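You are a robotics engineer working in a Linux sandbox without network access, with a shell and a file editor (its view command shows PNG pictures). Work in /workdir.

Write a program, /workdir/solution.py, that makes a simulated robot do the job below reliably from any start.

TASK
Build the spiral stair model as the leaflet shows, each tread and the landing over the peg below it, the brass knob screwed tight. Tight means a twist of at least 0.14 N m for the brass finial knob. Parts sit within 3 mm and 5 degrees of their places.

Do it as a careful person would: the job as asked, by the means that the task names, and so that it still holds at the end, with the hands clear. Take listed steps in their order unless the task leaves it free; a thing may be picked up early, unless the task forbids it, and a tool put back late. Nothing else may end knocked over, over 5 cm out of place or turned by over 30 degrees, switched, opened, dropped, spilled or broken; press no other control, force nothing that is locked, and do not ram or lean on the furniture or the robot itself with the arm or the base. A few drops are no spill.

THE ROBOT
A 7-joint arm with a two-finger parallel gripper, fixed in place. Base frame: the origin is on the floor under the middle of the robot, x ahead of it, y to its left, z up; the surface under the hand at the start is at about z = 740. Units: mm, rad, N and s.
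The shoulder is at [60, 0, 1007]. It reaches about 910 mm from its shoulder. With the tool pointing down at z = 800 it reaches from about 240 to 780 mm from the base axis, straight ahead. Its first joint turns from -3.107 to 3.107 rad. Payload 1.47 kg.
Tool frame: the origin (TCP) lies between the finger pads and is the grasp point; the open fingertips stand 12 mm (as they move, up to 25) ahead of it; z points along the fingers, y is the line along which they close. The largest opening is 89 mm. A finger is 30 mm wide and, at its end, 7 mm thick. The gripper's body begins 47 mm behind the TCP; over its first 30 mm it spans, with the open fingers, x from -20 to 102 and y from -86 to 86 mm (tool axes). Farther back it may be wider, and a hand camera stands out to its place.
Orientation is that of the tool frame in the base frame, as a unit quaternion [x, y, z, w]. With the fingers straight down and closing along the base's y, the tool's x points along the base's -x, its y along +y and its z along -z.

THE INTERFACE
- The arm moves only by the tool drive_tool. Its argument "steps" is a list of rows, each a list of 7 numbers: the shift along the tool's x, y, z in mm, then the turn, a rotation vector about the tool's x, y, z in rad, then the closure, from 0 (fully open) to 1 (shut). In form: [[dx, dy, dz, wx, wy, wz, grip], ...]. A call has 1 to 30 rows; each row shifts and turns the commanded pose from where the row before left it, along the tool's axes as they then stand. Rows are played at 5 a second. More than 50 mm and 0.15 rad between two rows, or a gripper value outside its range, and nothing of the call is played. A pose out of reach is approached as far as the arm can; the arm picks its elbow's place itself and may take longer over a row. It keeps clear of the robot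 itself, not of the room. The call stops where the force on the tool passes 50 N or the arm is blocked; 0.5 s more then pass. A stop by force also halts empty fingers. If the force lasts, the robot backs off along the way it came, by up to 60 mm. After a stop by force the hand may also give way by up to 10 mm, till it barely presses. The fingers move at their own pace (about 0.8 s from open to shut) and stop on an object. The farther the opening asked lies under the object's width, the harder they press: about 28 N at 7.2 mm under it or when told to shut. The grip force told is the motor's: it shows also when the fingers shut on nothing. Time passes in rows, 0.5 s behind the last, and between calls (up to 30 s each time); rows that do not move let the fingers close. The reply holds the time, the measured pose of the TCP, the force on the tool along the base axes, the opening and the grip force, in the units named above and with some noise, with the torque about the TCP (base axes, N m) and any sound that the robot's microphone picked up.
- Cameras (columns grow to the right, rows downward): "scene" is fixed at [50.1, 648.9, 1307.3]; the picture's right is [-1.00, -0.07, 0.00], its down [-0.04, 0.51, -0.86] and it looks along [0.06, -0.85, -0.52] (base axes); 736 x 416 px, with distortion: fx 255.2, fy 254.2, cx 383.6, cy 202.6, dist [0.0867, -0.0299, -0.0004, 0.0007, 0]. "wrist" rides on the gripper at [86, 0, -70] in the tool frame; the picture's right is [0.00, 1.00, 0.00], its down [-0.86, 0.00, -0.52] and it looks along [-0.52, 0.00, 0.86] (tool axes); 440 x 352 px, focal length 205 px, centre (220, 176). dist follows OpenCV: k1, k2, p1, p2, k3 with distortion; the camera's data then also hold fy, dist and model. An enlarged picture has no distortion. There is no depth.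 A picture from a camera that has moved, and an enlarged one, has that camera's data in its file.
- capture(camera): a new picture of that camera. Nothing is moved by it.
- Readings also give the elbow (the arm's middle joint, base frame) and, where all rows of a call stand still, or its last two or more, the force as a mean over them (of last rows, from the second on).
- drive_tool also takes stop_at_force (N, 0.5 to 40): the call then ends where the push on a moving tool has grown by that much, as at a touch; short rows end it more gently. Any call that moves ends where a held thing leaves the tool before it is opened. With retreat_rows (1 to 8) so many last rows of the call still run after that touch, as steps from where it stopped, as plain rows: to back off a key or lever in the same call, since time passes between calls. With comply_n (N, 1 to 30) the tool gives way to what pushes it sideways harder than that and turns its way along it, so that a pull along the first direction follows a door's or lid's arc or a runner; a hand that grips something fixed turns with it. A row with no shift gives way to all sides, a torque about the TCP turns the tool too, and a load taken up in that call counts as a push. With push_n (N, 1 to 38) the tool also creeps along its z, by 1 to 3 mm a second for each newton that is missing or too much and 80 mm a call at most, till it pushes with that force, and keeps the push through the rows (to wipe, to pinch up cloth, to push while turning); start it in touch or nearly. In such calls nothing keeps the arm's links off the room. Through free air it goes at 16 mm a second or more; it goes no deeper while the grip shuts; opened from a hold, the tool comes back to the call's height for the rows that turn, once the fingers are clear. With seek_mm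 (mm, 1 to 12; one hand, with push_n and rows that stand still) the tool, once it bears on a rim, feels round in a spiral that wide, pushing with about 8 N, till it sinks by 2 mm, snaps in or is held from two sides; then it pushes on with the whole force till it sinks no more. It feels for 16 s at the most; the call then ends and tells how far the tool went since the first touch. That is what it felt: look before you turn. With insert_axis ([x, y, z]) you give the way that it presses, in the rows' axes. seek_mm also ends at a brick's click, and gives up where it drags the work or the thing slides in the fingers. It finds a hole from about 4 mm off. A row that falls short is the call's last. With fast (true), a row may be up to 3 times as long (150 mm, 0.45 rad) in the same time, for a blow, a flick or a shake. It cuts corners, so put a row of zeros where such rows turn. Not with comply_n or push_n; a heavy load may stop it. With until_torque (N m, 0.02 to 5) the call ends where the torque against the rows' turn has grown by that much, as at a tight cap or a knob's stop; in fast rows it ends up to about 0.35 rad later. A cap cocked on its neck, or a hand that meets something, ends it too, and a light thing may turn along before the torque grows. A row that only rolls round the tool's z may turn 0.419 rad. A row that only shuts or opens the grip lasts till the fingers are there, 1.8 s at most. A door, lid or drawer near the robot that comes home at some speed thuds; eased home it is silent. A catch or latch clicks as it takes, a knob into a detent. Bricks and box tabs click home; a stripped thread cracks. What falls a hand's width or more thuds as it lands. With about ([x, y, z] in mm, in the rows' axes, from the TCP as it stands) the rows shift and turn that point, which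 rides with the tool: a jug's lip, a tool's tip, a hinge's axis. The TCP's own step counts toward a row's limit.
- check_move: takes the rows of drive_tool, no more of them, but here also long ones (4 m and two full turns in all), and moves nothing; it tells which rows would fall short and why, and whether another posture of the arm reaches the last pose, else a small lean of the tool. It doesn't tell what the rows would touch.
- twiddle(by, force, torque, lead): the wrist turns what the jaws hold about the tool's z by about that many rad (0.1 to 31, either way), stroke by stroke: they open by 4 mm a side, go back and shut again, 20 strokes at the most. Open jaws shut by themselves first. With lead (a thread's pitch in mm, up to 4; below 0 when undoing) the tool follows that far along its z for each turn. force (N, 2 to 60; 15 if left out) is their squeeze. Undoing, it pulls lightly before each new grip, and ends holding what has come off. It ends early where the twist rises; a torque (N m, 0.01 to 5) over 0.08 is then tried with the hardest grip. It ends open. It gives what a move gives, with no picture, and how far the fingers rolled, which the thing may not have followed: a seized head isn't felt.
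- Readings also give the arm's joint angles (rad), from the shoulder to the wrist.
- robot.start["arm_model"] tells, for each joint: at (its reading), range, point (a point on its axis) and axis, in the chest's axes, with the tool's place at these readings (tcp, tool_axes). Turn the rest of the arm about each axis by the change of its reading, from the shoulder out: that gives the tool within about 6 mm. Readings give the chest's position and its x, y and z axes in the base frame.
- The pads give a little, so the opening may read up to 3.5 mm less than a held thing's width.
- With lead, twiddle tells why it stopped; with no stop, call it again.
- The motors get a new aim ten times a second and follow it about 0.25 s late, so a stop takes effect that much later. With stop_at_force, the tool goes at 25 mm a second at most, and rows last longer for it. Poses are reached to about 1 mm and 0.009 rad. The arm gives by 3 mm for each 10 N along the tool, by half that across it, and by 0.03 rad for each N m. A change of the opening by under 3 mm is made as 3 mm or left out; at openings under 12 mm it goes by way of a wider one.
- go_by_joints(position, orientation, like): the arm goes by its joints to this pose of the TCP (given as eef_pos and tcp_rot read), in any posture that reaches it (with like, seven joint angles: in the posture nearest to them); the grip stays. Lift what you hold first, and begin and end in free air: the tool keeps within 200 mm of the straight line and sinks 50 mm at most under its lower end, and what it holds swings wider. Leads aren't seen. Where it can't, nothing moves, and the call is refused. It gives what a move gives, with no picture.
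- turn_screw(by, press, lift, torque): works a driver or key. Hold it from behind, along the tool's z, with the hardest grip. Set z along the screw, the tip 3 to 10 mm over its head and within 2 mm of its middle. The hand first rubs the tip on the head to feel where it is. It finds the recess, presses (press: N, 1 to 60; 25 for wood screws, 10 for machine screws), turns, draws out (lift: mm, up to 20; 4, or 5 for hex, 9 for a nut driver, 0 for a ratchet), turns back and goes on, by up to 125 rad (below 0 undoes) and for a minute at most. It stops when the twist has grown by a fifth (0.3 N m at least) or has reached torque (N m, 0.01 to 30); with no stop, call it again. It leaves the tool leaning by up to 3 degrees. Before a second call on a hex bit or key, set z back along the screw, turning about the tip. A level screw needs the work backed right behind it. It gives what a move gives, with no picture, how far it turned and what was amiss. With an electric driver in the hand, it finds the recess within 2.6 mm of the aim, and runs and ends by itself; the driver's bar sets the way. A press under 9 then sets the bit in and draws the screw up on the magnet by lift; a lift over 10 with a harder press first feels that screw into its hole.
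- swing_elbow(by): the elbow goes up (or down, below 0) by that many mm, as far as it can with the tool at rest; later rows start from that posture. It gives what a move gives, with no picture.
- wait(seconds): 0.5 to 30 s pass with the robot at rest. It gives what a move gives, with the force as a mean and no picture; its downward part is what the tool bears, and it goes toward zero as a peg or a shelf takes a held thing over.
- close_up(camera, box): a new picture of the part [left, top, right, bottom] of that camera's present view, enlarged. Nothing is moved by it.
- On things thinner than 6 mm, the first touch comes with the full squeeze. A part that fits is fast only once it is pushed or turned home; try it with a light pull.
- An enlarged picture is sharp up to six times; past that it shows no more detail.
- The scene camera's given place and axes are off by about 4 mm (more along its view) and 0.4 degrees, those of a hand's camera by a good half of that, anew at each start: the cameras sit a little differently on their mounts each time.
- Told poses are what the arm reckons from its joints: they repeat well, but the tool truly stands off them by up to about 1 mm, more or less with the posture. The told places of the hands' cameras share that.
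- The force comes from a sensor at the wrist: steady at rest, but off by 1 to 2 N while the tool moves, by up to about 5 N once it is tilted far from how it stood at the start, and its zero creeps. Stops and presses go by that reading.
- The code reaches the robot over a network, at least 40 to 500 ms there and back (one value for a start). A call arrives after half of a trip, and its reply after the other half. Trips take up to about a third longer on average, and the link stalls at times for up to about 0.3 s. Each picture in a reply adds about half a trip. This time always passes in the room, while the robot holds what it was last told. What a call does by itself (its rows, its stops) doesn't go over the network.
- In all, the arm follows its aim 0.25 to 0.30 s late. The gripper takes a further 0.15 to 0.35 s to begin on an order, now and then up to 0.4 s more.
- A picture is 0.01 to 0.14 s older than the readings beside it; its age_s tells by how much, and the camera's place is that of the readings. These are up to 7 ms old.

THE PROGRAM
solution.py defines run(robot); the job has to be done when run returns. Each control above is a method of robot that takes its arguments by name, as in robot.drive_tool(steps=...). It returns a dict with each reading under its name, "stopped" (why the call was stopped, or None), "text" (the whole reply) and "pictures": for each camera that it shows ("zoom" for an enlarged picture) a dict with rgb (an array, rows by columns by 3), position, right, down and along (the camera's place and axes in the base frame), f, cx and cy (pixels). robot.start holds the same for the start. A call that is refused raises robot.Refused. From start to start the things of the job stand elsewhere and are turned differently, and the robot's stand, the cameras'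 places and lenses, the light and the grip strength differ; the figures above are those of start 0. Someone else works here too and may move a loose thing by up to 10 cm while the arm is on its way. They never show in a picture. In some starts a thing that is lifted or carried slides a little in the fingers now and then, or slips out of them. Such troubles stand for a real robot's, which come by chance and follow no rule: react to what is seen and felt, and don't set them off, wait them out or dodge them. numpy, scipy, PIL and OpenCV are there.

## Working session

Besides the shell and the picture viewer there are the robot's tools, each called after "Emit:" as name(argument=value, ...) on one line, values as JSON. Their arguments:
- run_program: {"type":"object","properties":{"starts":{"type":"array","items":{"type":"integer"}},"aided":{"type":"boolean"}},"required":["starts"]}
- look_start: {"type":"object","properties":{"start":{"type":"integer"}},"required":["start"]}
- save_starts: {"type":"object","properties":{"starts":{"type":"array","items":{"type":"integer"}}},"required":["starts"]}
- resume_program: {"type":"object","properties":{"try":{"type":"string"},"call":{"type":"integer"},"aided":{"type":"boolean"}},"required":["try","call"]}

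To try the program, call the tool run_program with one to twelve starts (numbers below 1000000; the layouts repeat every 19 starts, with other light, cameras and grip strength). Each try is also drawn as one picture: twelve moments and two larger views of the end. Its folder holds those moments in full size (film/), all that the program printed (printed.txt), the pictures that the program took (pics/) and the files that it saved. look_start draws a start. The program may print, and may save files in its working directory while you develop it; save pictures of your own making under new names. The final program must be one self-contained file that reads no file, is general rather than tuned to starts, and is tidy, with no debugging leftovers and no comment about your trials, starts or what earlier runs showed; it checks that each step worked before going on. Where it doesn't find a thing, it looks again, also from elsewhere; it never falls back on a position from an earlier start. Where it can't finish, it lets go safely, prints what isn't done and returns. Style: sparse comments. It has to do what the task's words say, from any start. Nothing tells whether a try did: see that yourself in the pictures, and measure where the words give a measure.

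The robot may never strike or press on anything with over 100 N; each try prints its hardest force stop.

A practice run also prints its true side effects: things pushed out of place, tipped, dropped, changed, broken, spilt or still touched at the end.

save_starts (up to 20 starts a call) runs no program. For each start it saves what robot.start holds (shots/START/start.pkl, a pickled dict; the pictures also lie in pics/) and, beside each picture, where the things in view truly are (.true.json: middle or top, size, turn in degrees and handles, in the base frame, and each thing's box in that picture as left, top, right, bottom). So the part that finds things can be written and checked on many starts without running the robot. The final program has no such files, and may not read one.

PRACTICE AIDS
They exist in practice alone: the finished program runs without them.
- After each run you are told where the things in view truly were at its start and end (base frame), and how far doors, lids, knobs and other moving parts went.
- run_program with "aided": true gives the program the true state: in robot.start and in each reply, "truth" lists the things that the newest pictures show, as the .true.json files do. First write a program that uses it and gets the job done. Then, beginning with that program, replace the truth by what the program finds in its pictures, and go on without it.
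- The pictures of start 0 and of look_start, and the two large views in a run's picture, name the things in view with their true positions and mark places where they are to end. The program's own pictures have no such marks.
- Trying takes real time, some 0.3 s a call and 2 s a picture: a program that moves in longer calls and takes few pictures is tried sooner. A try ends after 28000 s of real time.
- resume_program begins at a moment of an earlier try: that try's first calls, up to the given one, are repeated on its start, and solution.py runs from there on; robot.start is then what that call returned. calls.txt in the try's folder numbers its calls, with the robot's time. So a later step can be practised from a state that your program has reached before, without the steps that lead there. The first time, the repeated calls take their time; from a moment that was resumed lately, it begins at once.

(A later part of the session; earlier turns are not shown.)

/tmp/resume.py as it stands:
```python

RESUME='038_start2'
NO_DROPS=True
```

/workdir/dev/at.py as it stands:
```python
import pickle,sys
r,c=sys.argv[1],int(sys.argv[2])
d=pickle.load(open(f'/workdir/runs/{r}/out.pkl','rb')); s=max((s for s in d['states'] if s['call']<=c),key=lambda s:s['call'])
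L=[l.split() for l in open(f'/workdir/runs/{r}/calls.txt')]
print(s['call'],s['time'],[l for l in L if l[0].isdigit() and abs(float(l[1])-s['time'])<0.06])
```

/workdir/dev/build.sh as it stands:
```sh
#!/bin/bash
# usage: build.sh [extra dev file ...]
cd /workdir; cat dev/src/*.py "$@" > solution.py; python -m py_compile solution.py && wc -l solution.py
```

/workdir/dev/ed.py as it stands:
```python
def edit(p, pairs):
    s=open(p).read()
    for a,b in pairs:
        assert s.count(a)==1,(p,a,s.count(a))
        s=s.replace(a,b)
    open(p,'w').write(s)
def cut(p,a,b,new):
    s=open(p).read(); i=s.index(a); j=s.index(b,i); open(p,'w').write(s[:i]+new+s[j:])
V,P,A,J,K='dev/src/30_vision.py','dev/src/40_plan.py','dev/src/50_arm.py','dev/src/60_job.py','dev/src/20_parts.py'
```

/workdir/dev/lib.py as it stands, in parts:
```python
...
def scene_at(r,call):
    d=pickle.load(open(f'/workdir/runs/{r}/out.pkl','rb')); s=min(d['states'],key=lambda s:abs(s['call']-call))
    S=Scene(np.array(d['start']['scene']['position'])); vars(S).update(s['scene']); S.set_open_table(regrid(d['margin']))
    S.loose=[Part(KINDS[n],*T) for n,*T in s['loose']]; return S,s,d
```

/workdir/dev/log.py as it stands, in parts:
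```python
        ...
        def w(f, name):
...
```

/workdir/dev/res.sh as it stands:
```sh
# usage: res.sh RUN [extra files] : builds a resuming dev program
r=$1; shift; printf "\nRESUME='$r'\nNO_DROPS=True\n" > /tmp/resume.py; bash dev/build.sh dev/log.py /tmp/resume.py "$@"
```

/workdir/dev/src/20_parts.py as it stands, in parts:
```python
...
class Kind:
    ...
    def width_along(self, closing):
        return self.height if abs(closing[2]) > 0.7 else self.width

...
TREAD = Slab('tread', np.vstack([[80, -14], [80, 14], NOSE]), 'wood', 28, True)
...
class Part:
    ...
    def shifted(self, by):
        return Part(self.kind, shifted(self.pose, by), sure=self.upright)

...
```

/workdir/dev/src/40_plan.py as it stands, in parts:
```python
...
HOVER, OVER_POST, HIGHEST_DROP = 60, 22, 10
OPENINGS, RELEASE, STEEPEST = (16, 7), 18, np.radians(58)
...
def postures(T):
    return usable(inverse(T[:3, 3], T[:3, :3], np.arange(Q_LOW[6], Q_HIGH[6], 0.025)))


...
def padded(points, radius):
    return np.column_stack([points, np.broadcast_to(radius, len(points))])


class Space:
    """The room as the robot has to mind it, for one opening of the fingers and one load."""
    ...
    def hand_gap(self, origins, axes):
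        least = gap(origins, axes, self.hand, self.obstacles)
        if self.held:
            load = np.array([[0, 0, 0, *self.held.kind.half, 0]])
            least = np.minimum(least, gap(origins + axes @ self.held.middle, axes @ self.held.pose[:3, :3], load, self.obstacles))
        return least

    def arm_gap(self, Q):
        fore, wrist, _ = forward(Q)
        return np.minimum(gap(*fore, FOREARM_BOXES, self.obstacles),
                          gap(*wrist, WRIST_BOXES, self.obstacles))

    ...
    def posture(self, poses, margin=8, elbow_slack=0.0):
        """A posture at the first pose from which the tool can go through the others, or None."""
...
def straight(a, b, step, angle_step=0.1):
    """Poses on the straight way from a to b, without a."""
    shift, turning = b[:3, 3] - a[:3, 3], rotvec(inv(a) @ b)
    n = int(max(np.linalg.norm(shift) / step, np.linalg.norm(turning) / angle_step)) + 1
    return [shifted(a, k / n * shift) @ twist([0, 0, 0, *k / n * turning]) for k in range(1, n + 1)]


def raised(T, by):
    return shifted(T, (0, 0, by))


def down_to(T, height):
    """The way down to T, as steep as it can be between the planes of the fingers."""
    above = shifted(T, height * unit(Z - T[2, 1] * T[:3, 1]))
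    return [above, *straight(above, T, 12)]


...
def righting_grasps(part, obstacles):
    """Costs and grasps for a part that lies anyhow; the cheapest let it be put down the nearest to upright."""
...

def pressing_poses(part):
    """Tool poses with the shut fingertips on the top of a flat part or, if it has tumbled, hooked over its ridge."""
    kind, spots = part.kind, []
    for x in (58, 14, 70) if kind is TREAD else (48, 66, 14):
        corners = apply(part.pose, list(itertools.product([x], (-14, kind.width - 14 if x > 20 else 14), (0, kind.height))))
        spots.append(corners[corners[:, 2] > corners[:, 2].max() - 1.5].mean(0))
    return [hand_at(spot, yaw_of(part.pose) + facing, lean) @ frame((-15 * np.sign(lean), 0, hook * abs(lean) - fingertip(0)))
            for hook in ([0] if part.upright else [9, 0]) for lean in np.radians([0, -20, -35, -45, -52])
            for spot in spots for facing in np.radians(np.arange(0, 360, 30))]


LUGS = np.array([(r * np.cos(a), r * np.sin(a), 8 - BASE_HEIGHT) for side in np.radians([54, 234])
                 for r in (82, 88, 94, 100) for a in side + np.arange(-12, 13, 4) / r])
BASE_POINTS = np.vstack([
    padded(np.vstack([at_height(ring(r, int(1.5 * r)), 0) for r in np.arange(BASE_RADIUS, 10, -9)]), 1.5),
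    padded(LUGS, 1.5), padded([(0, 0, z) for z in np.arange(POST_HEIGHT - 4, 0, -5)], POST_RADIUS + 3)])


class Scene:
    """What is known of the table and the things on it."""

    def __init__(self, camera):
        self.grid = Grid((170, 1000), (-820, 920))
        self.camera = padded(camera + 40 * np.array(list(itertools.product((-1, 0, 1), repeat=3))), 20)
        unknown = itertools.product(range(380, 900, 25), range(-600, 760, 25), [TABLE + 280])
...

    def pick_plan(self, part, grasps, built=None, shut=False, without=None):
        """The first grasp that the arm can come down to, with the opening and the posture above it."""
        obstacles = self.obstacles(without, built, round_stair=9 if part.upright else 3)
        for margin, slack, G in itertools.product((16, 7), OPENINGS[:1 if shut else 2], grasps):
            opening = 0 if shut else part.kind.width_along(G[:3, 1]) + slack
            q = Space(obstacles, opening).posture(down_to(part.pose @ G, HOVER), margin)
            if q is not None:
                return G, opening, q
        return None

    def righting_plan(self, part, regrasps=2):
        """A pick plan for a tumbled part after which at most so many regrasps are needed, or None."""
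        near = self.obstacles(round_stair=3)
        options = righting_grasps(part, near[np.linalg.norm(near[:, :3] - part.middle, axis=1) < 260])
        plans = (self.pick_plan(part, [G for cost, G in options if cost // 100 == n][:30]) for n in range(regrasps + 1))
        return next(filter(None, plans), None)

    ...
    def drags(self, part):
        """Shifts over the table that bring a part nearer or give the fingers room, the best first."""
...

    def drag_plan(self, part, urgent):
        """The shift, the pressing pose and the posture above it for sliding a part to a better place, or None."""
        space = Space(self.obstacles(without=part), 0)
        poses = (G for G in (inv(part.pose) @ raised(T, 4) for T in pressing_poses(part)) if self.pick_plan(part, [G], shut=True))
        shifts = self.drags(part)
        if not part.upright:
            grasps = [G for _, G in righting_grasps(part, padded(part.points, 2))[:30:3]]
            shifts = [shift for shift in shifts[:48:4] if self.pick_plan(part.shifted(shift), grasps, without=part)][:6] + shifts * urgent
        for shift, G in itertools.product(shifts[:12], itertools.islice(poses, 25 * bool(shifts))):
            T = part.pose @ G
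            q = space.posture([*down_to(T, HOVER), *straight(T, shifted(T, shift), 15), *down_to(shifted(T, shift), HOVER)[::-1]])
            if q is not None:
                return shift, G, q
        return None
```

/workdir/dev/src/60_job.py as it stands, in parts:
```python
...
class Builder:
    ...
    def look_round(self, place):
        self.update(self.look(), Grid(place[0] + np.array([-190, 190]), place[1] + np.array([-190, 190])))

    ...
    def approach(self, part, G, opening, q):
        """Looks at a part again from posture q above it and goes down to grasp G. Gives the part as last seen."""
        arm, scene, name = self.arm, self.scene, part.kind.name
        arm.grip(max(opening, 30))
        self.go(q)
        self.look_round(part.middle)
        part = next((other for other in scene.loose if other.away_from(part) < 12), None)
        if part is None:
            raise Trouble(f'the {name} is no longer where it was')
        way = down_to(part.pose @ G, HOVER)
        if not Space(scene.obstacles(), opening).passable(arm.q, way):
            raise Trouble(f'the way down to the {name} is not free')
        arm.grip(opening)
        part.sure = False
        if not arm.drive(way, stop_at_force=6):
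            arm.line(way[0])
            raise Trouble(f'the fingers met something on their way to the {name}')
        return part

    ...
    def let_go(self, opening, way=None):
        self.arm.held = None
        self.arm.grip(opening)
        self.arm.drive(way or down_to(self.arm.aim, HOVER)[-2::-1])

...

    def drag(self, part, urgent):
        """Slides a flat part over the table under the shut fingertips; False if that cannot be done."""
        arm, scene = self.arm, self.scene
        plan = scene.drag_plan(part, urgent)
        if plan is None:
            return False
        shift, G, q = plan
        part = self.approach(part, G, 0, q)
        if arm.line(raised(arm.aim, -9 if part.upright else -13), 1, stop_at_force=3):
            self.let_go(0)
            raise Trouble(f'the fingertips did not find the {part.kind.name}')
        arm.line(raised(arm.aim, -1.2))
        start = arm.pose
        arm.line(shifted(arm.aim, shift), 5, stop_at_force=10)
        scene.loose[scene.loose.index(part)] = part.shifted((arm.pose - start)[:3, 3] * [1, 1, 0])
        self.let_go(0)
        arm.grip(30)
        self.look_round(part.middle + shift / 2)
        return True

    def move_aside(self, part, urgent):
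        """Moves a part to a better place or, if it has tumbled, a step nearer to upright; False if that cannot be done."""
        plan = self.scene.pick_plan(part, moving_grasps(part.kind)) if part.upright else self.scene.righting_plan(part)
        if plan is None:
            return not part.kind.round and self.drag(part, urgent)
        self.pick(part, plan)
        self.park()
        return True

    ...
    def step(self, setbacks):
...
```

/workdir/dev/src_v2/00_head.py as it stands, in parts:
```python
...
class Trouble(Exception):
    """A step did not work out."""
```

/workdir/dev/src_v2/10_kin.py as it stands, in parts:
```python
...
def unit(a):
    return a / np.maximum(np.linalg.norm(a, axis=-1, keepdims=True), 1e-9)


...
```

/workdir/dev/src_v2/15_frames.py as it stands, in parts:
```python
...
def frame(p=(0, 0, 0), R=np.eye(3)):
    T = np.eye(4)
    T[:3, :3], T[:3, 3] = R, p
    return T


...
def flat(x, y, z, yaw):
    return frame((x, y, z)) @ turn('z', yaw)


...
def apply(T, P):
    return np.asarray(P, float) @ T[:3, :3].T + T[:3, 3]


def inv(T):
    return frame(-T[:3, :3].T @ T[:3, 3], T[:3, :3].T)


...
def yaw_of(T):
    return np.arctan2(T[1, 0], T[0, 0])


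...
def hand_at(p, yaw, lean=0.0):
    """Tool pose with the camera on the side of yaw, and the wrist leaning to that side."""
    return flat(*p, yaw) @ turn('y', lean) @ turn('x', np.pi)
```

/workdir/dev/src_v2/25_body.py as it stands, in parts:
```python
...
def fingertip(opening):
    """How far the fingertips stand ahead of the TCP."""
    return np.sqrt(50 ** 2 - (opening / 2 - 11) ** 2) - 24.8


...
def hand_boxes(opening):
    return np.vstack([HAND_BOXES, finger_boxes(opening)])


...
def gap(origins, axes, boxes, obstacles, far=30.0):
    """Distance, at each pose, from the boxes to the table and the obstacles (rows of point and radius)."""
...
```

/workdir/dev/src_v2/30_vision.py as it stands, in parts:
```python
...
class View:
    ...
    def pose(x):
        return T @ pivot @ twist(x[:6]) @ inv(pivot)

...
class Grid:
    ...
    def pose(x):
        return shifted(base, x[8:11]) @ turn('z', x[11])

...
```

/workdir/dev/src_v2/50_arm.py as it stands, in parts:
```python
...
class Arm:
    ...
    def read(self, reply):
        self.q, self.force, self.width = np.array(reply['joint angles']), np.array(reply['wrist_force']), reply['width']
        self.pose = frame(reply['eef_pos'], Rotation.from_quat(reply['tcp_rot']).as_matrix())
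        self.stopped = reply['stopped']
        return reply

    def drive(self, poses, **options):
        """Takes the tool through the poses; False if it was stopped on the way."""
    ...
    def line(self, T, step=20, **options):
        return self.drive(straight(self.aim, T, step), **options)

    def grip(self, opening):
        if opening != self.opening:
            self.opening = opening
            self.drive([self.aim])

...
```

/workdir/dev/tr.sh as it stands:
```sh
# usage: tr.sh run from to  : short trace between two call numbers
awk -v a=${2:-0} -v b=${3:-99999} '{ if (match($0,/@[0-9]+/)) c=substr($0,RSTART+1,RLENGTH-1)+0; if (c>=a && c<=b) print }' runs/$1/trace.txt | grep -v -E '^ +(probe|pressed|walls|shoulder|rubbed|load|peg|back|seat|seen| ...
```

```bash
cd /workdir && cat > /tmp/d6.py <<'E'
exec(open('/workdir/dev/lib.py').read())
for c in (772,779,795,858,864):
    S,s,d=scene_at('044_start8',c)
    print(s['call'],[(p.kind.name,p.middle[:2].round(),round(np.degrees(yaw_of(p.pose))),bool(p.sure)) for p in S.loose if np.linalg.norm(p.middle[:2]-[380,272])<170])
for b,t in d['truth']:
    if b in (7,8): print(b,[(x['centre'][:2],x['yaw'],x.get('tilt')) for x in t if np.linalg.norm(np.array(x['centre'][:2])-[380,272])<170])
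E
python /tmp/d6.py; grep -A3 -E "pick tread\[380" runs/044_start8/trace.txt | cut -c1-160
```

```text
772 [('tread', array([411., 331.]), -67, True), ('tread', array([380., 273.]), 108, True)]
779 [('tread', array([380., 272.]), 108, False), ('tread', array([410., 332.]), -67, True)]
795 [('tread', array([380., 272.]), 108, False), ('tread', array([410., 333.]), -67, True)]
858 [('tread', array([410., 333.]), -67, True), ('tread', array([380., 272.]), 108, True)]
864 [('tread', array([380., 272.]), 108, False), ('tread', array([411., 333.]), -67, True)]
7 [([411.0, 332.0], -67.0, 0), ([380.0, 272.0], 108.0, 0)]
7 [([411.0, 332.0], -67.0, 0), ([380.0, 272.0], 108.0, 0)]
7 [([411.0, 333.0], -67.0, 0), ([380.0, 272.0], 108.0, 0)]
8 [([411.0, 333.0], -67.0, 0), ([380.0, 272.0], 108.0, 0)]
8 [([411.0, 333.0], -67.0, 0), ([380.0, 272.0], 108.0, 0)]
8 [([411.0, 333.0], -67.0, 0), ([380.0, 272.0], 108.0, 0)]
8 [([412.0, 333.0], -66.0, 0)]
8 [([412.0, 333.0], -66.0, 0), ([483.0, 188.0], -70.0, 0)]
> pick tread[380. 273.]/108 (T[68.9  0.  29.2],44,) @772 1484s
  ! pick: Trouble('the fingers met something on their way to the tread')
Setback: the fingers met something on their way to the tread.
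step @779 built 7 loose 8
--
> pick tread[380. 273.]/108 (T[68.9  0.  29.2],44,) @789 1514s
  ! pick: Trouble('the fingers met something on their way to the tread')
Setback: the fingers met something on their way to the tread.
step @795 built 7 loose 8
--
> pick tread[380. 272.]/108 (T[68.9  0.  29.2],44,) @858 1640s
  ! pick: Trouble('the fingers met something on their way to the tread')
Setback: the fingers met something on their way to the tread.
step @864 built 8 loose 7
--
> pick tread[380. 273.]/108 (T[68.9  0.  29.2],44,) @874 1668s
> fit_on 8 @880 1687s
  # go_by_joints @882: the held thing left the tool; the commanded pose is now the measured one F=[-0.4, -4.4, 3.4] w=0.0 z=1005.3 
  # SOUND @882 thud
```

```bash
cd /workdir && python - <<'E'
import sys; sys.path.insert(0,'dev')
from ed import *
cut(P,"def pressing_poses(part):","LUGS = ",'''def pressing_poses(part):
    """Tool poses with the shut fingertips just over the top of a flat part."""
    kind, spots = part.kind, []
    for x in (58, 14, 70) if kind is TREAD else (48, 66, 14):
        corners = apply(part.pose, list(itertools.product([x], (-14, kind.width - 14 if x > 20 else 14), (0, kind.height))))
        spots.append(corners[corners[:, 2] > corners[:, 2].max() - 1.5].mean(0) + 4 * Z)
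    hook = 0 if part.upright else 9
    return [hand_at(spot, yaw_of(part.pose) + facing, lean) @ frame((-15 * np.sign(lean), 0, hook * abs(lean) - fingertip(0)))
            for lean in np.radians([0, -20, -35, -45, -52][not part.upright:]) for spot in spots for facing in np.radians(np.arange(0, 360, 30))]


def pushing_poses(part, shift):
    """Tool poses and openings with both fingertips low behind a part that is to be pushed by the shift."""
    back = -unit(shift)
    opening = max(np.ptp(part.points @ np.cross(Z, back)) / 2 - 7, 0)
    for facing, lean in np.radians([(0, 0), (180, 0), (0, -20), (180, 20), (0, -35), (0, -45), (0, -52)]):
        tips = (*part.middle[:2], part.points[:, 2].min() + 4 + 15 * abs(np.sin(lean)))
        T = hand_at(tips, np.arctan2(back[1], back[0]) + facing, lean) @ frame((0, 0, -fingertip(opening)))
        ways = np.array([shifted(T, away * back) for away in range(110, 0, -2)])
        free = gap(ways[:, :3, 3], ways[:, :3, :3], hand_boxes(opening), padded(part.points, 2)) > 2
        yield ways[free.argmin() - 1], opening


''')
cut(P,"    def pick_plan(self","    def righting_plan",'''    def pick_plan(self, part, grasps, built=None, without=None):
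        """The first grasp that the arm can come down to, with the opening and the posture above it."""
        obstacles = self.obstacles(without, built, round_stair=9 if part.upright else 3)
        for margin, slack, G in itertools.product((16, 7), OPENINGS, grasps):
            opening = part.kind.width_along(G[:3, 1]) + slack
            q = Space(obstacles + [0, 0, 0, 2 * (slack > OPENINGS[-1])], opening).posture(down_to(part.pose @ G, HOVER), margin)
            if q is not None:
                return G, opening, q
        return None

''')
s=open(P).read(); i=s.index("    def drag_plan(self")
s=s[:i]+'''    def ways_to_slide(self, part, shifts):
        """Shifts with the tool's pose, its opening and whether it presses on the part or pushes it."""
        obstacles = self.obstacles(round_stair=9)

        def reachable(T, opening):
            return Space(obstacles, opening).posture(down_to(T, HOVER), 7) is not None

        if not part.upright:
            yield from ((shift, *push, False) for shift in shifts for push in pushing_poses(part, shift) if reachable(*push))
        if shifts and not part.kind.round:
            poses = itertools.islice((T for T in pressing_poses(part) if reachable(T, 0)), 25)
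            yield from ((shift, T, 0, True) for shift, T in itertools.product(shifts, poses))

    def drag_plan(self, part, urgent):
        """For sliding a part to a better place: the shift, whether to press and a pick plan; or None."""
        others, shifts = self.obstacles(without=part), self.drags(part)
        if not part.upright:
            grasps = [G for _, G in righting_grasps(part, padded(part.points, 2))[:30:3]]
            shifts = [shift for shift in shifts[:48:4] if self.pick_plan(part.shifted(shift), grasps, without=part)][:6] + shifts[::3] * urgent
        for shift, T, opening, press in self.ways_to_slide(part, shifts[:12]):
            end = shifted(T, shift)
            q = Space(others, opening).posture([*down_to(T, HOVER), *straight(T, end, 15), *down_to(end, HOVER)[::-1]])
            if q is not None:
                return shift, press, (inv(part.pose) @ T, opening, q)
        return None
'''
open(P,'w').write(s)
cut(J,"    def drag(self","    def move_aside",'''    def drag(self, part, urgent):
        """Slides a part over the table, under the fingertips or ahead of them; False if that cannot be done."""
        arm, scene = self.arm, self.scene
        plan = scene.drag_plan(part, urgent)
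        if plan is None:
            return False
        shift, press, way_down = plan
        part = self.approach(part, *way_down)
        if press:
            if arm.line(raised(arm.aim, -9 if part.upright else -13), 1, stop_at_force=3):
                self.let_go(0)
                raise Trouble(f'the fingertips did not find the {part.kind.name}')
            arm.line(raised(arm.aim, -1.2))
        start = arm.pose
        arm.line(shifted(arm.aim, shift), 5, stop_at_force=10)
        scene.loose[scene.loose.index(part)] = part.shifted((arm.pose - start)[:3, 3] * [1, 1, 0])
        self.let_go(arm.opening)
        arm.grip(max(arm.opening, 30))
        self.look_round(part.middle + shift / 2)
        return True

''')
edit(J,[("            return not part.kind.round and self.drag(part, urgent)","            return self.drag(part, urgent)"),
("        if not arm.drive(way, stop_at_force=6):\n","        if not arm.drive(way, stop_at_force=6) and arm.pose[2, 3] > way[-1][2, 3] + 2.5:\n")])
E
cat > /tmp/d5.py <<'E'
exec(open('/workdir/dev/lib.py').read())
S,s,d=scene_at('044_start14',541)
part=Part(TREAD,[e for e in d['exams'] if e['call']>518][0]['pose']); S.loose=[p for p in S.loose if p.upright and np.linalg.norm(p.middle-part.middle)>30]+[part]
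t=time.time(); sh,press,(G,o,q)=S.drag_plan(part,False); print(sh,press,o,part.pose@G,part.middle,time.time()-t)
S,s,d=scene_at('038_start2',365)
part=[p for p in S.loose if not p.upright][0]
t=time.time(); sh,press,(G,o,q)=S.drag_plan(part,True); print(sh,press,o,part.pose@G,part.middle,time.time()-t)
E
python /tmp/d5.py; python dev/at.py 044_start14 518; grep -n "shut=" dev/src/*.py
```

```text
[-125.57  -33.65    0.  ] False 40.74312548647285 [[  0.97   0.26   0.   676.78]
 [  0.26  -0.97  -0.   332.1 ]
 [  0.     0.    -1.   768.04]
 [  0.     0.     0.     1.  ]] [640.08 322.27 751.88] 1.0301001071929932
517 925.6 [['516', '925.6', 's', 'drive_tool']]Traceback (most recent call last):
  File "/tmp/d5.py", line 7, in <module>
    t=time.time(); sh,press,(G,o,q)=S.drag_plan(part,True); print(sh,press,o,part.pose@G,part.middle,time.time()-t)
                   ^^^^^^^^^^^^^^^^
TypeError: cannot unpack non-iterable NoneType object
```

```bash
cd /workdir && cat > /tmp/d5.py <<'E'
exec(open('/workdir/dev/lib.py').read())
S,s,d=scene_at('038_start2',365)
part=[p for p in S.loose if not p.upright][0]
sh=S.drags(part); print(sh[:36:3])
ob=S.obstacles(round_stair=9)
for T,o in pushing_poses(part,sh[0]):
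    print(T[:3,3],T[:3,2],o,len(postures(T)),len(postures(raised(T,60))),Space(ob,o).hand_gap(T[None,:3,3],T[None,:3,:3]), Space(ob,o).arm_gap(postures(T)).max() if len(postures(T)) else '')
W=list(S.ways_to_slide(part,sh[:36:3])); print(len(W),sum(w[3] for w in W))
others=S.obstacles(without=part)
for shift,T,o,press in W[:8]:
    end=shifted(T,shift); Ts=np.array([*down_to(T, HOVER), *straight(T, end, 15), *down_to(end, HOVER)[::-1]]); sp=Space(others,o)
    print(shift,press,T[:3,2],sp.hand_gap(Ts[:,:3,3],Ts[:,:3,:3]).min(),len(postures(Ts[-1])),min(len(postures(T)) for T in Ts))
E
python /tmp/d5.py
```

```text
[array([-231.82,   62.12,    0.  ]), array([-202.84,   54.35,    0.  ]), array([-173.87,   46.59,    0.  ]), array([-150.,    0.,    0.]), array([-135.23,   36.23,    0.  ]), array([-160.,    0.,    0.]), array([-164.54,   95.  ,    0.  ]), array([-170.,    0.,    0.]), array([-120.,    0.,    0.]), array([-106.25,   28.47,    0.  ]), array([-121.24,   70.  ,    0.  ]), array([-96.59,  25.88,   0.  ])]
[879.13 263.11 767.48] [-0. -0. -1.] 39.02031271686491 0 0 [-21.63] 
[879.13 263.11 767.48] [ 0.  0. -1.] 39.02031271686491 0 0 [-20.06] 
[876.84 263.72 771.13] [ 0.33 -0.09 -0.94] 39.02031271686491 0 0 [-24.36] 
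[876.84 263.72 771.13] [ 0.33 -0.09 -0.94] 39.02031271686491 0 0 [-16.41] 
[875.23 264.16 771.65] [ 0.55 -0.15 -0.82] 39.02031271686491 0 0 [-14.51] 
[874.01 264.48 770.91] [ 0.68 -0.18 -0.71] 39.02031271686491 0 0 [-14.03] 
[874.03 264.48 769.89] [ 0.76 -0.2  -0.62] 39.02031271686491 0 18 [-14.03] 
12 12
[-231.82   62.12    0.  ] True [ 0.55  0.15 -0.82] 22.36405965809456 46 23
[-202.84   54.35    0.  ] True [ 0.55  0.15 -0.82] 22.36405965809456 54 27
[-173.87   46.59    0.  ] True [ 0.55  0.15 -0.82] 22.36405965809456 78 28
[-150.    0.    0.] True [ 0.55  0.15 -0.82] 12.25735855102539 50 22
[-135.23   36.23    0.  ] True [ 0.55  0.15 -0.82] 22.36405965809456 71 37
[-160.    0.    0.] True [ 0.55  0.15 -0.82] 11.723737716674805 45 23
[-164.54   95.      0.  ] True [ 0.55  0.15 -0.82] 22.36405965809456 69 45
[-170.    0.    0.] True [ 0.55  0.15 -0.82] 10.219551086425781 41 21
```

```bash
cd /workdir && python - <<'E'
import sys; sys.path.insert(0,'dev')
from ed import *
cut(P,"def pressing_poses(part):","def pushing_poses",'''def pressing_poses(part):
    """Tool poses with the shut fingertips just over the top of a flat part or, if it has tumbled, just past its ridge."""
    kind, spots = part.kind, []
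    for x in (58, 14, 70) if kind is TREAD else (48, 66, 14):
        corners = apply(part.pose, list(itertools.product([x], (-14, kind.width - 14 if x > 20 else 14), (0, kind.height))))
        spots.append(corners[corners[:, 2] > corners[:, 2].max() - 1.5].mean(0) + 4 * Z)
    leans, past = (np.radians([0, -20, -35, -45, -52]), 0) if part.upright else (np.radians([-35, -45, -52]), 10)
    return [hand_at(apply(flat(*spot, yaw), past * X), yaw, lean) @ frame((-15 * np.sign(lean), 0, -fingertip(0)))
            for lean in leans for spot in spots for yaw in yaw_of(part.pose) + np.radians(np.arange(0, 360, 30))]


''')
edit(P,[("for shift, T in itertools.product(shifts, poses))","for shift, T in itertools.product(shifts, poses)\n                        if part.upright or unit(shift) @ unit(T[:3, 2] * [1, 1, 0]) < -0.5)")])
edit(J,[("            if arm.line(raised(arm.aim, -9 if part.upright else -13), 1, stop_at_force=3):","            if arm.line(raised(arm.aim, -9 if part.upright else -13), 1, stop_at_force=3) and part.upright:")])
E
python /tmp/d5.py | tail -9; cat >> /tmp/d5.py <<'E'
t=time.time(); sh,press,(G,o,q)=S.drag_plan(part,True); print(sh,press,o,part.pose@G,part.middle,time.time()-t)
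E
python /tmp/d5.py | tail -4; cat > /tmp/one.py <<'E'

def _build(self):
    for i in range(N_STEPS):
        try: self.step(1)
        except Trouble as e: print('Setback', e)
Builder.build = _build
N_STEPS = 5
E
bash dev/res.sh 044_start14 /tmp/one.py
```

```text
156 156
[-231.82   62.12    0.  ] True [ 0.55 -0.15 -0.82] 12.111946105957031 66 31
[-231.82   62.12    0.  ] True [ 0.55 -0.15 -0.82] 20.761981964111328 62 28
[-231.82   62.12    0.  ] True [ 0.55  0.15 -0.82] 20.353763580322266 53 25
[-231.82   62.12    0.  ] True [ 0.55 -0.15 -0.82] 9.153898239135742 66 33
[-231.82   62.12    0.  ] True [ 0.68 -0.18 -0.71] 16.845731735229492 75 46
[-231.82   62.12    0.  ] True [ 0.68 -0.18 -0.71] 24.957977294921875 69 40
[-231.82   62.12    0.  ] True [ 0.68  0.19 -0.71] 24.74077606201172 29 17
[-231.82   62.12    0.  ] True [ 0.68 -0.18 -0.71] 11.163677215576172 78 48
[-231.82   62.12    0.  ] True 0 [[  0.79  -0.25   0.55 831.6 ]
 [ -0.21  -0.97  -0.15 248.04]
 [  0.57   0.    -0.82 795.2 ]
 [  0.     0.     0.     1.  ]] [826.97 277.09 751.05] 3.5256590843200684
2089 solution.py
```

Emit:
resume_program(try="044_start14", call=516, aided=true)

```text
start 14: the program ran to its end; ended at 1157 s after 123 calls; force stops 0; side effects: none; picture: runs/045_start14/film.png
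truly, at the start (base frame, mm): stair tread middle [468.0, 117.0, 751.0], turned -96.0 degrees; stair tread middle [723.0, 117.0, 751.0], turned 44.0 degrees; stair tread middle [501.0, 232.0, 751.0], turned -6.0 degrees; stair tread middle [353.0, -206.0, 751.0], turned -46.0 degrees; stair tread middle [593.0, 452.0, 751.0], turned 32.0 degrees; stair tread middle [720.0, -116.0, 751.0], turned 84.0 degrees; stair tread middle [677.0, 275.0, 751.0], turned -138.0 degrees; stair tread middle [348.0, -33.0, 751.0], turned -129.0 degrees; stair tread middle [745.0, 511.0, 751.0], turned 102.0 degrees; stair tread middle [497.0, -29.0, 751.0], turned 3.0 degrees; stair tread middle [581.0, 348.0, 751.0], turned -63.0 degrees; stair tread middle [605.0, -92.0, 751.0], turned -57.0 degrees; stair landing middle [758.0, 7.0, 747.0], turned 160.0 degrees; newel sleeve middle [591.0, 609.0, 754.0], turned -25.0 degrees; brass finial knob middle [468.0, 393.0, 750.0], turned -123.0 degrees
truly, at the end (base frame, mm): stair tread middle [632.0, 169.0, 765.0], turned 36.0 degrees; stair tread middle [572.0, 151.0, 854.0], turned 178.0 degrees; stair tread middle [346.0, 468.0, 751.0], turned -78.0 degrees; stair tread middle [353.0, -206.0, 751.0], turned -46.0 degrees; stair tread middle [457.0, 501.0, 751.0], turned 32.0 degrees; stair tread middle [575.0, 164.0, 839.0], turned 154.0 degrees; stair tread middle [595.0, 181.0, 809.0], turned 107.0 degrees; stair tread middle [443.0, 38.0, 751.0], turned -112.0 degrees; stair tread middle [574.0, 138.0, 869.0], turned -159.0 degrees; stair tread middle [609.0, 183.0, 794.0], turned 83.0 degrees; stair tread middle [622.0, 178.0, 780.0], turned 59.0 degrees; stair tread middle [584.0, 175.0, 824.0], turned 131.0 degrees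; stair landing middle [758.0, 7.0, 747.0], turned 160.0 degrees; newel sleeve middle [504.0, 452.0, 754.0], turned -25.0 degrees; brass finial knob middle [468.0, 393.0, 750.0], turned -123.0 degrees
built 8 k8@638 the tread slipped out of the fingers
8 yaw 0.0 -1.0 -1.0 -1.0 -1.0 -2.0 -2.0 -3.0 maxpos 2.8
```

```bash
cd /workdir && bash dev/tr.sh 045_start14 | head -40
```

```text
resumed at 517 925.6 925.6
> examine tread [640. 322. 752.] @519
  found n4 (array([638.9, 321.7, 748.6]), 161) true [([638.0, 323.0, 748.0], 161)]
> drag tread[640. 322.]/-68/t161 False @529
> examine tread [514. 289. 752.] @537
  found n4 (array([519.9, 291.4, 748.7]), 160) true [([519.0, 292.0, 748.0], 161)]
> pick tread[521. 292.]/-75/t160 (T[ 28.3   0.  -18.8],44,) @547
> park  @553
< park tread[434. 260.]/105/t90?
> examine tread [434. 260. 787.] @561
  found n4 (array([432.5, 262.6, 787.1]), 90) true [([432.0, 263.0, 787.0], 90)]
> pick tread[433. 259.]/116/t90 (T[24.6  0.  26.5],44,) @573
> park  @580
< park tread[338. 308.]/106
> pick tread[338. 308.]/106 (T[68.9  0.  29.2],44,) @588
> fit_on 7 @595
> pick tread[348. -37.]/-131 (T[68.9  0.  29.2],44,) @630
> fit_on 8 @636
  hold change [-8.69  0.12 -0.15] rot [0.14 0.09 0.06] w=28.0
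  # go_by_joints @638: the held thing left the tool;  F=[-0.1, 1.5, 1.8] w=0.0 z=940.9 
Setback the tread slipped out of the fingers
Not done, still to be fitted: tread, tread, tread, tread, landing, sleeve, knob.
```

```bash
cd /workdir && cat > /tmp/urg.py <<'E'

_dp = Scene.drag_plan
Scene.drag_plan = lambda self, part, urgent: _dp(self, part, True)
N_STEPS = 5
E
bash dev/res.sh 035_start2 /tmp/one.py /tmp/urg.py
```

```text
2093 solution.py
```

Emit:
resume_program(try="035_start2", call=149, aided=true)

```text
start 2: the program ran to its end; ended at 509 s after 120 calls; force stops 0; side effects: none; picture: runs/046_start2/film.png
truly, at the start (base frame, mm): stair tread middle [408.0, 82.0, 751.0], turned -11.0 degrees; stair tread middle [384.0, -38.0, 751.0], turned -89.0 degrees; stair tread middle [363.0, 402.0, 751.0], turned -147.0 degrees; stair tread middle [521.0, -184.0, 751.0], turned 47.0 degrees; stair tread middle [537.0, 325.0, 751.0], turned -75.0 degrees; stair tread middle [555.0, -48.0, 751.0], turned 119.0 degrees; stair tread middle [722.0, 126.0, 751.0], turned -42.0 degrees; stair tread middle [616.0, -286.0, 751.0], turned -137.0 degrees; stair tread middle [688.0, 305.0, 751.0], turned -167.0 degrees; stair tread middle [467.0, 174.0, 751.0], turned 26.0 degrees; stair tread middle [584.0, 485.0, 751.0], turned -59.0 degrees; stair tread middle [741.0, -191.0, 751.0], turned 136.0 degrees; stair landing middle [742.0, -14.0, 747.0], turned 64.0 degrees; newel sleeve middle [789.0, 198.0, 754.0], turned -88.0 degrees; brass finial knob middle [348.0, 307.0, 750.0], turned 3.0 degrees
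truly, at the end (base frame, mm): stair tread middle [408.0, 82.0, 751.0], turned -11.0 degrees; stair tread middle [384.0, -38.0, 751.0], turned -89.0 degrees; stair tread middle [363.0, 402.0, 751.0], turned -147.0 degrees; stair tread middle [521.0, -184.0, 751.0], turned 47.0 degrees; stair tread middle [537.0, 325.0, 751.0], turned -75.0 degrees; stair tread middle [555.0, -48.0, 751.0], turned 119.0 degrees; stair tread middle [314.0, 212.0, 751.0], turned -170.0 degrees; stair tread middle [616.0, -286.0, 751.0], turned -137.0 degrees; stair tread middle [688.0, 305.0, 751.0], turned -167.0 degrees; stair tread middle [632.0, 169.0, 765.0], turned 35.0 degrees; stair tread middle [584.0, 485.0, 751.0], turned -59.0 degrees; stair tread middle [741.0, -191.0, 751.0], turned 136.0 degrees; stair landing middle [410.0, -174.0, 747.0], turned 64.0 degrees; newel sleeve middle [651.0, -31.0, 754.0], turned -75.0 degrees; brass finial knob middle [348.0, 307.0, 750.0], turned 3.0 degrees
built 1 
1 yaw -1.1 maxpos 1.5
```

```bash
cd /workdir && bash dev/tr.sh 046_start2 | head -40
```

```text
resumed at 151 256.5 256.5
> examine tread [828. 277. 752.] @153
  found n4 (array([825.9, 276.7, 747.7]), 160) true [([827.0, 276.0, 748.0], 161)]
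> drag tread[827. 277.]/-75/t160 False @163
> examine tread [732. 113. 751.] @176
  found n4 (array([728. , 110.7, 749. ]), 159) true [([729.0, 109.0, 748.0], 161)]
> drag tread[729. 111.]/-76/t159 False @190
< drag False
> pick landing[743. -14.]/64 (T[48.  13.  24.8],70,) @190
> park  @197
< park landing[ 410. -172.]/64
> drag tread[729. 111.]/-76/t159 False @204
> examine tread [759.   6. 752.] @215
  found n4 (array([732.2,   2.3, 748. ]), 161) true [([733.0, 0.0, 748.0], 161)]
> pick tread[732.   3.]/11/t161 (T[ 23.5   0.  -19. ],44,) @226
> park  @232
< park tread[434. 212.]/-169/t90?
> examine tread [434. 212. 787.] @241
  found n4 (array([427.7, 211.6, 787.1]), 90) true [([428.0, 211.0, 787.0], 90)]
> pick tread[431. 212.]/-48/t90 (T[18.2  0.  26.1],44,) @254
> park  @261
< park tread[314. 212.]/-169
Not done, still to be fitted: tread, tread, tread, tread, tread, tread, tread, tread, tread, tread, tread, landing, sleeve, knob.
```

```bash
cd /workdir && bash dev/build.sh dev/log.py dev/inj.py
```

```text
2106 solution.py
```

Emit:
run_program(starts=[53,54,55,56], aided=true)

```text
start 53: the program ran to its end; ended at 4084 s after 2331 calls; force stops 0; side effects: stair tread10 on the floor; picture: runs/047_start53/film.png
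truly, at the start (base frame, mm): stair tread middle [409.0, 122.0, 751.0], turned 65.0 degrees; stair tread middle [722.0, -37.0, 751.0], turned 64.0 degrees; stair tread middle [698.0, 464.0, 751.0], turned 69.0 degrees; stair tread middle [353.0, 10.0, 751.0], turned -90.0 degrees; stair tread middle [517.0, 269.0, 751.0], turned 176.0 degrees; stair tread middle [502.0, 74.0, 751.0], turned 115.0 degrees; stair tread middle [417.0, 547.0, 751.0], turned 94.0 degrees; stair tread middle [463.0, -83.0, 751.0], turned -63.0 degrees; stair tread middle [715.0, 270.0, 751.0], turned -24.0 degrees; stair tread middle [764.0, 171.0, 751.0], turned -144.0 degrees; stair tread middle [547.0, 382.0, 751.0], turned 134.0 degrees; stair tread middle [675.0, -229.0, 751.0], turned 75.0 degrees; stair landing middle [882.0, -3.0, 747.0], turned 34.0 degrees; newel sleeve middle [655.0, 378.0, 754.0], turned 155.0 degrees; brass finial knob middle [776.0, 474.0, 750.0], turned -93.0 degrees
truly, at the end (base frame, mm): stair tread middle [594.0, 118.0, 899.0], turned -109.0 degrees; stair tread middle [610.0, 182.0, 795.0], turned 81.0 degrees; stair tread middle [623.0, 178.0, 780.0], turned 58.0 degrees; stair tread middle [575.0, 165.0, 839.0], turned 154.0 degrees; stair tread middle [632.0, 169.0, 765.0], turned 34.0 degrees; stair tread middle [607.0, 117.0, 915.0], turned -86.0 degrees; stair tread middle [582.0, 126.0, 884.0], turned -133.0 degrees; stair tread middle [597.0, 182.0, 810.0], turned 105.0 degrees; stair tread middle [584.0, 176.0, 824.0], turned 128.0 degrees; stair tread middle [574.0, 137.0, 869.0], turned -157.0 degrees; stair tread middle [572.0, 151.0, 853.0], turned 179.0 degrees; stair landing middle [602.0, -52.0, 747.0], turned 34.0 degrees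; newel sleeve middle [655.0, 378.0, 754.0], turned 155.0 degrees; brass finial knob middle [480.0, 477.0, 750.0], turned -95.0 degrees; leaflet middle [946.0, 291.0, 873.0], turned -96.0 degrees
built 11 DROP; k0@107 the tread slipped out of the fingers; k0@202 the tread slipped out of the fingers; DROP; k1@228 the tread slipped out of the fingers; k1@269 the tread slipped out of the fingers; k1@287 the arm found no free way; k1@293 the arm found no free way; DROP; k3@416 the tread slipped out of the fingers; DROP; k6@613 the tread slipped out of the fingers; DROP; k7@752 the tread slipped out of the fingers; k8@1000 the fingers did not close on the tread; k11@1304 no tread is in sight; k11@1397 no tread is in sight; k11@1483 no tread is in sight; k11@1567 no tread is in sight; k11@1672 no tre
11 yaw -1.8 -1.8 -2.8 -2.8 -3.8 -1.8 -0.8 -0.8 -0.8 -0.8 -1.8 maxpos 2.6

start 54: the program ran to its end; ended at 2056 s after 1082 calls; force stops 0; side effects: none; picture: runs/047_start54/film.png
truly, at the start (base frame, mm): stair tread middle [373.0, 250.0, 751.0], turned -143.0 degrees; stair tread middle [784.0, -87.0, 751.0], turned 94.0 degrees; stair tread middle [639.0, 280.0, 751.0], turned 3.0 degrees; stair tread middle [594.0, -87.0, 751.0], turned 177.0 degrees; stair tread middle [378.0, -44.0, 751.0], turned -87.0 degrees; stair tread middle [472.0, -23.0, 751.0], turned 18.0 degrees; stair tread middle [470.0, 476.0, 751.0], turned 17.0 degrees; stair tread middle [569.0, -291.0, 751.0], turned 55.0 degrees; stair tread middle [767.0, 27.0, 751.0], turned 64.0 degrees; stair tread middle [718.0, 155.0, 751.0], turned -7.0 degrees; stair tread middle [791.0, 305.0, 751.0], turned -178.0 degrees; stair tread middle [686.0, -326.0, 751.0],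 turned 111.0 degrees; stair landing middle [827.0, -249.0, 747.0], turned -167.0 degrees; newel sleeve middle [621.0, 366.0, 754.0], turned 178.0 degrees; brass finial knob middle [663.0, 218.0, 750.0], turned 159.0 degrees
truly, at the end (base frame, mm): stair tread middle [622.0, 21.0, 929.0], turned -59.0 degrees; stair tread middle [609.0, 82.0, 795.0], turned 84.0 degrees; stair tread middle [595.0, 81.0, 809.0], turned 109.0 degrees; stair tread middle [572.0, 48.0, 854.0], turned -178.0 degrees; stair tread middle [632.0, 69.0, 765.0], turned 36.0 degrees; stair tread middle [609.0, 17.0, 914.0], turned -83.0 degrees; stair tread middle [583.0, 25.0, 884.0], turned -131.0 degrees; stair tread middle [622.0, 78.0, 780.0], turned 59.0 degrees; stair tread middle [574.0, 62.0, 839.0], turned 158.0 degrees; stair tread middle [575.0, 35.0, 869.0], turned -154.0 degrees; stair tread middle [596.0, 18.0, 899.0], turned -107.0 degrees; stair landing middle [640.0, 41.0, 941.0], turned -36.0 degrees; newel sleeve middle [605.0, 50.0, 963.0], turned -125.0 degrees; brass finial knob middle [605.0, 50.0, 988.0], turned -116.0 degrees
built 15 DROP; k0@96 the tread slipped out of the fingers; k1@227 the tread slipped out of the fingers; DROP; k1@241 the tread slipped out of the fingers; DROP; k2@379 the tread slipped out of the fingers; DROP; k7@643 the tread slipped out of the fingers; DROP; k10@824 the tread slipped out of the fingers; k10@884 the tread slipped out of the fingers; DROP; k12@982 the landing slipped out of the fingers
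15 yaw -0.1 -1.1 -0.1 0.9 1.9 1.9 1.9 1.9 0.9 0.9 0.9 0.9 -0.1 maxpos 2.5

start 55: the program ran to its end; ended at 3101 s after 1878 calls; force stops 0; side effects: none; picture: runs/047_start55/film.png
truly, at the start (base frame, mm): stair tread middle [819.0, 51.0, 751.0], turned -6.0 degrees; stair tread middle [689.0, 197.0, 751.0], turned -59.0 degrees; stair tread middle [464.0, 437.0, 751.0], turned -39.0 degrees; stair tread middle [636.0, -51.0, 751.0], turned 60.0 degrees; stair tread middle [599.0, 553.0, 751.0], turned 159.0 degrees; stair tread middle [773.0, -71.0, 751.0], turned 42.0 degrees; stair tread middle [502.0, 237.0, 751.0], turned -12.0 degrees; stair tread middle [480.0, -26.0, 751.0], turned 87.0 degrees; stair tread middle [492.0, 325.0, 751.0], turned -75.0 degrees; stair tread middle [460.0, -263.0, 751.0], turned 79.0 degrees; stair tread middle [663.0, 392.0, 751.0], turned -8.0 degrees; stair tread middle [656.0, -169.0, 751.0], turned 77.0 degrees; stair landing middle [421.0, 141.0, 747.0], turned 179.0 degrees; newel sleeve middle [718.0, 97.0, 754.0], turned 79.0 degrees; brass finial knob middle [809.0, 135.0, 750.0], turned 96.0 degrees
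truly, at the end (base frame, mm): stair tread middle [582.0, 172.0, 824.0], turned 137.0 degrees; stair tread middle [632.0, 169.0, 765.0], turned 36.0 degrees; stair tread middle [572.0, 145.0, 854.0], turned -172.0 degrees; stair tread middle [459.0, 259.0, 751.0], turned -116.0 degrees; stair tread middle [589.0, 120.0, 905.0], turned -118.0 degrees; stair tread middle [587.0, 122.0, 883.0], turned -121.0 degrees; stair tread middle [621.0, 179.0, 780.0], turned 60.0 degrees; stair tread middle [574.0, 160.0, 839.0], turned 161.0 degrees; stair tread middle [608.0, 183.0, 795.0], turned 86.0 degrees; stair tread middle [674.0, -29.0, 751.0], turned -116.0 degrees; stair tread middle [593.0, 181.0, 810.0], turned 111.0 degrees; stair tread middle [577.0, 132.0, 868.0], turned -146.0 degrees; stair landing middle [420.0, 142.0, 747.0], turned 179.0 degrees; newel sleeve middle [719.0, 99.0, 754.0], turned 78.0 degrees; brass finial knob middle [579.0, -28.0, 750.0], turned 96.0 degrees
built 9 DROP; k0@121 the tread slipped out of the fingers; DROP; k1@173 the tread slipped out of the fingers; k1@255 the tread slipped out of the fingers; k1@261 the tread is no longer where it was; k1@264 the tread is no longer where it was; DROP; k2@315 the tread slipped out of the fingers; k3@366 the tread slipped out of the fingers; DROP; k8@626 the tread slipped out of the fingers; k8@712 the tread slipped out of the fingers; DROP; k9@766 the tread slipped out of the fingers; k9@837 the tread did not go down onto its seat; k9@940 the tread did not go down onto its seat; k9@1044 the tread did not 
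10 yaw 0.2 0.2 2.2 3.2 5.2 5.2 8.2 10.2 11.2 -9.8 maxpos 7.6

start 56: the program ran to its end; ended at 4880 s after 2710 calls; force stops 0; side effects: none; picture: runs/047_start56/film.png
truly, at the start (base frame, mm): stair tread middle [671.0, 254.0, 751.0], turned -105.0 degrees; stair tread middle [486.0, 5.0, 751.0], turned 105.0 degrees; stair tread middle [345.0, 197.0, 751.0], turned -85.0 degrees; stair tread middle [606.0, -218.0, 751.0], turned 97.0 degrees; stair tread middle [568.0, 256.0, 751.0], turned 87.0 degrees; stair tread middle [754.0, 124.0, 751.0], turned -122.0 degrees; stair tread middle [474.0, 456.0, 751.0], turned 148.0 degrees; stair tread middle [654.0, -390.0, 751.0], turned -126.0 degrees; stair tread middle [838.0, 164.0, 751.0], turned -114.0 degrees; stair tread middle [509.0, -156.0, 751.0], turned -73.0 degrees; stair tread middle [799.0, 439.0, 751.0], turned -98.0 degrees; stair tread middle [789.0, -22.0, 751.0], turned -178.0 degrees; stair landing middle [848.0, -195.0, 747.0], turned -131.0 degrees; newel sleeve middle [441.0, 100.0, 754.0], turned 95.0 degrees; brass finial knob middle [650.0, 407.0, 750.0], turned -79.0 degrees
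truly, at the end (base frame, mm): stair tread middle [596.0, 82.0, 809.0], turned 106.0 degrees; stair tread middle [632.0, 69.0, 765.0], turned 35.0 degrees; stair tread middle [572.0, 51.0, 854.0], turned 179.0 degrees; stair tread middle [575.0, 65.0, 839.0], turned 154.0 degrees; stair tread middle [609.0, 83.0, 794.0], turned 82.0 degrees; stair tread middle [622.0, 78.0, 780.0], turned 59.0 degrees; stair tread middle [582.0, 25.0, 884.0], turned -132.0 degrees; stair tread middle [594.0, 18.0, 899.0], turned -109.0 degrees; stair tread middle [67.0, 196.0, 54.0], turned 11.0 degrees; stair tread middle [584.0, 75.0, 824.0], turned 130.0 degrees; stair tread middle [608.0, 17.0, 915.0], turned -86.0 degrees; stair tread middle [574.0, 37.0, 869.0], turned -157.0 degrees; newel sleeve middle [441.0, 100.0, 754.0], turned 95.0 degrees; brass finial knob middle [603.0, 307.0, 750.0], turned -79.0 degrees
built 11 DROP; k2@171 the tread slipped out of the fingers; DROP; k4@315 the tread slipped out of the fingers; k6@490 the tread slipped out of the fingers; DROP; k6@727 the tread slipped out of the fingers; DROP; k7@878 the tread slipped out of the fingers; DROP; k9@1382 the tread slipped out of the fingers; k11@1646 no tread is in sight; k11@1750 no tread is in sight; k11@1846 no tread is in sight; k11@1936 no tread is in sight; k11@2035 no tread is in sight; k11@2123 no tread is in sight; k11@2218 no tread is in sight; k11@2320 no tread is in sight; k11@2409 no tread is in sight; k11@2505 no tread is
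11 yaw -1.0 -1.0 -2.0 -2.0 -2.0 -2.0 -1.0 -1.0 -0.0 -1.0 -2.0 maxpos 1.7
```

```bash
cd /workdir; ls; ls dev dev/src; wc -l dev/src/*; ls runs | tail -20
```

```text
__pycache__
dev
pics
runs
shots
solution.py
start0
dev:
anyposes.pkl
at.py
base.py
bases.pkl
build.sh
ctx.sh
drift.py
ed.py
exp1.py
exp2.py
exp3.py
exp4.py
exp5.py
exp6.py
exp7.py
exp8.py
exp9.py
inj.py
inj2.py
kin.py
lib.py
log.py
m.py
maps.py
mock.py
mockall.sh
mont.py
res.sh
show.sh
src
src_v1
src_v2
stats.py
t_any.py
t_arm.py
t_c2.py
t_c3.py
t_c4.py
t_c5.py
t_cal.py
t_col.py
t_det.py
t_drop.py
t_hold.py
t_hold2.py
t_hold3.py
t_kin.py
t_knob.py
t_knob2.py
t_log.py
t_mask.py
t_plan.py
t_plan2.py
t_post.py
t_right.py
t_seen.py
t_sur.py
t_sv.py
t_x.py
t_y.py
torq.py
tr.sh

dev/src:
00_head.py
10_kin.py
15_frames.py
20_parts.py
25_body.py
30_vision.py
40_plan.py
50_arm.py
60_job.py
   16 dev/src/00_head.py
   67 dev/src/10_kin.py
   59 dev/src/15_frames.py
  192 dev/src/20_parts.py
   63 dev/src/25_body.py
  416 dev/src/30_vision.py
  453 dev/src/40_plan.py
   64 dev/src/50_arm.py
  611 dev/src/60_job.py
 1941 total
040_start46
040_start47
040_start48
040_start49
041_start47
042_start47
043_start10
043_start12
043_start6
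043_start7
044_start13
044_start14
044_start8
044_start9
045_start14
046_start2
047_start53
047_start54
047_start55
047_start56
```

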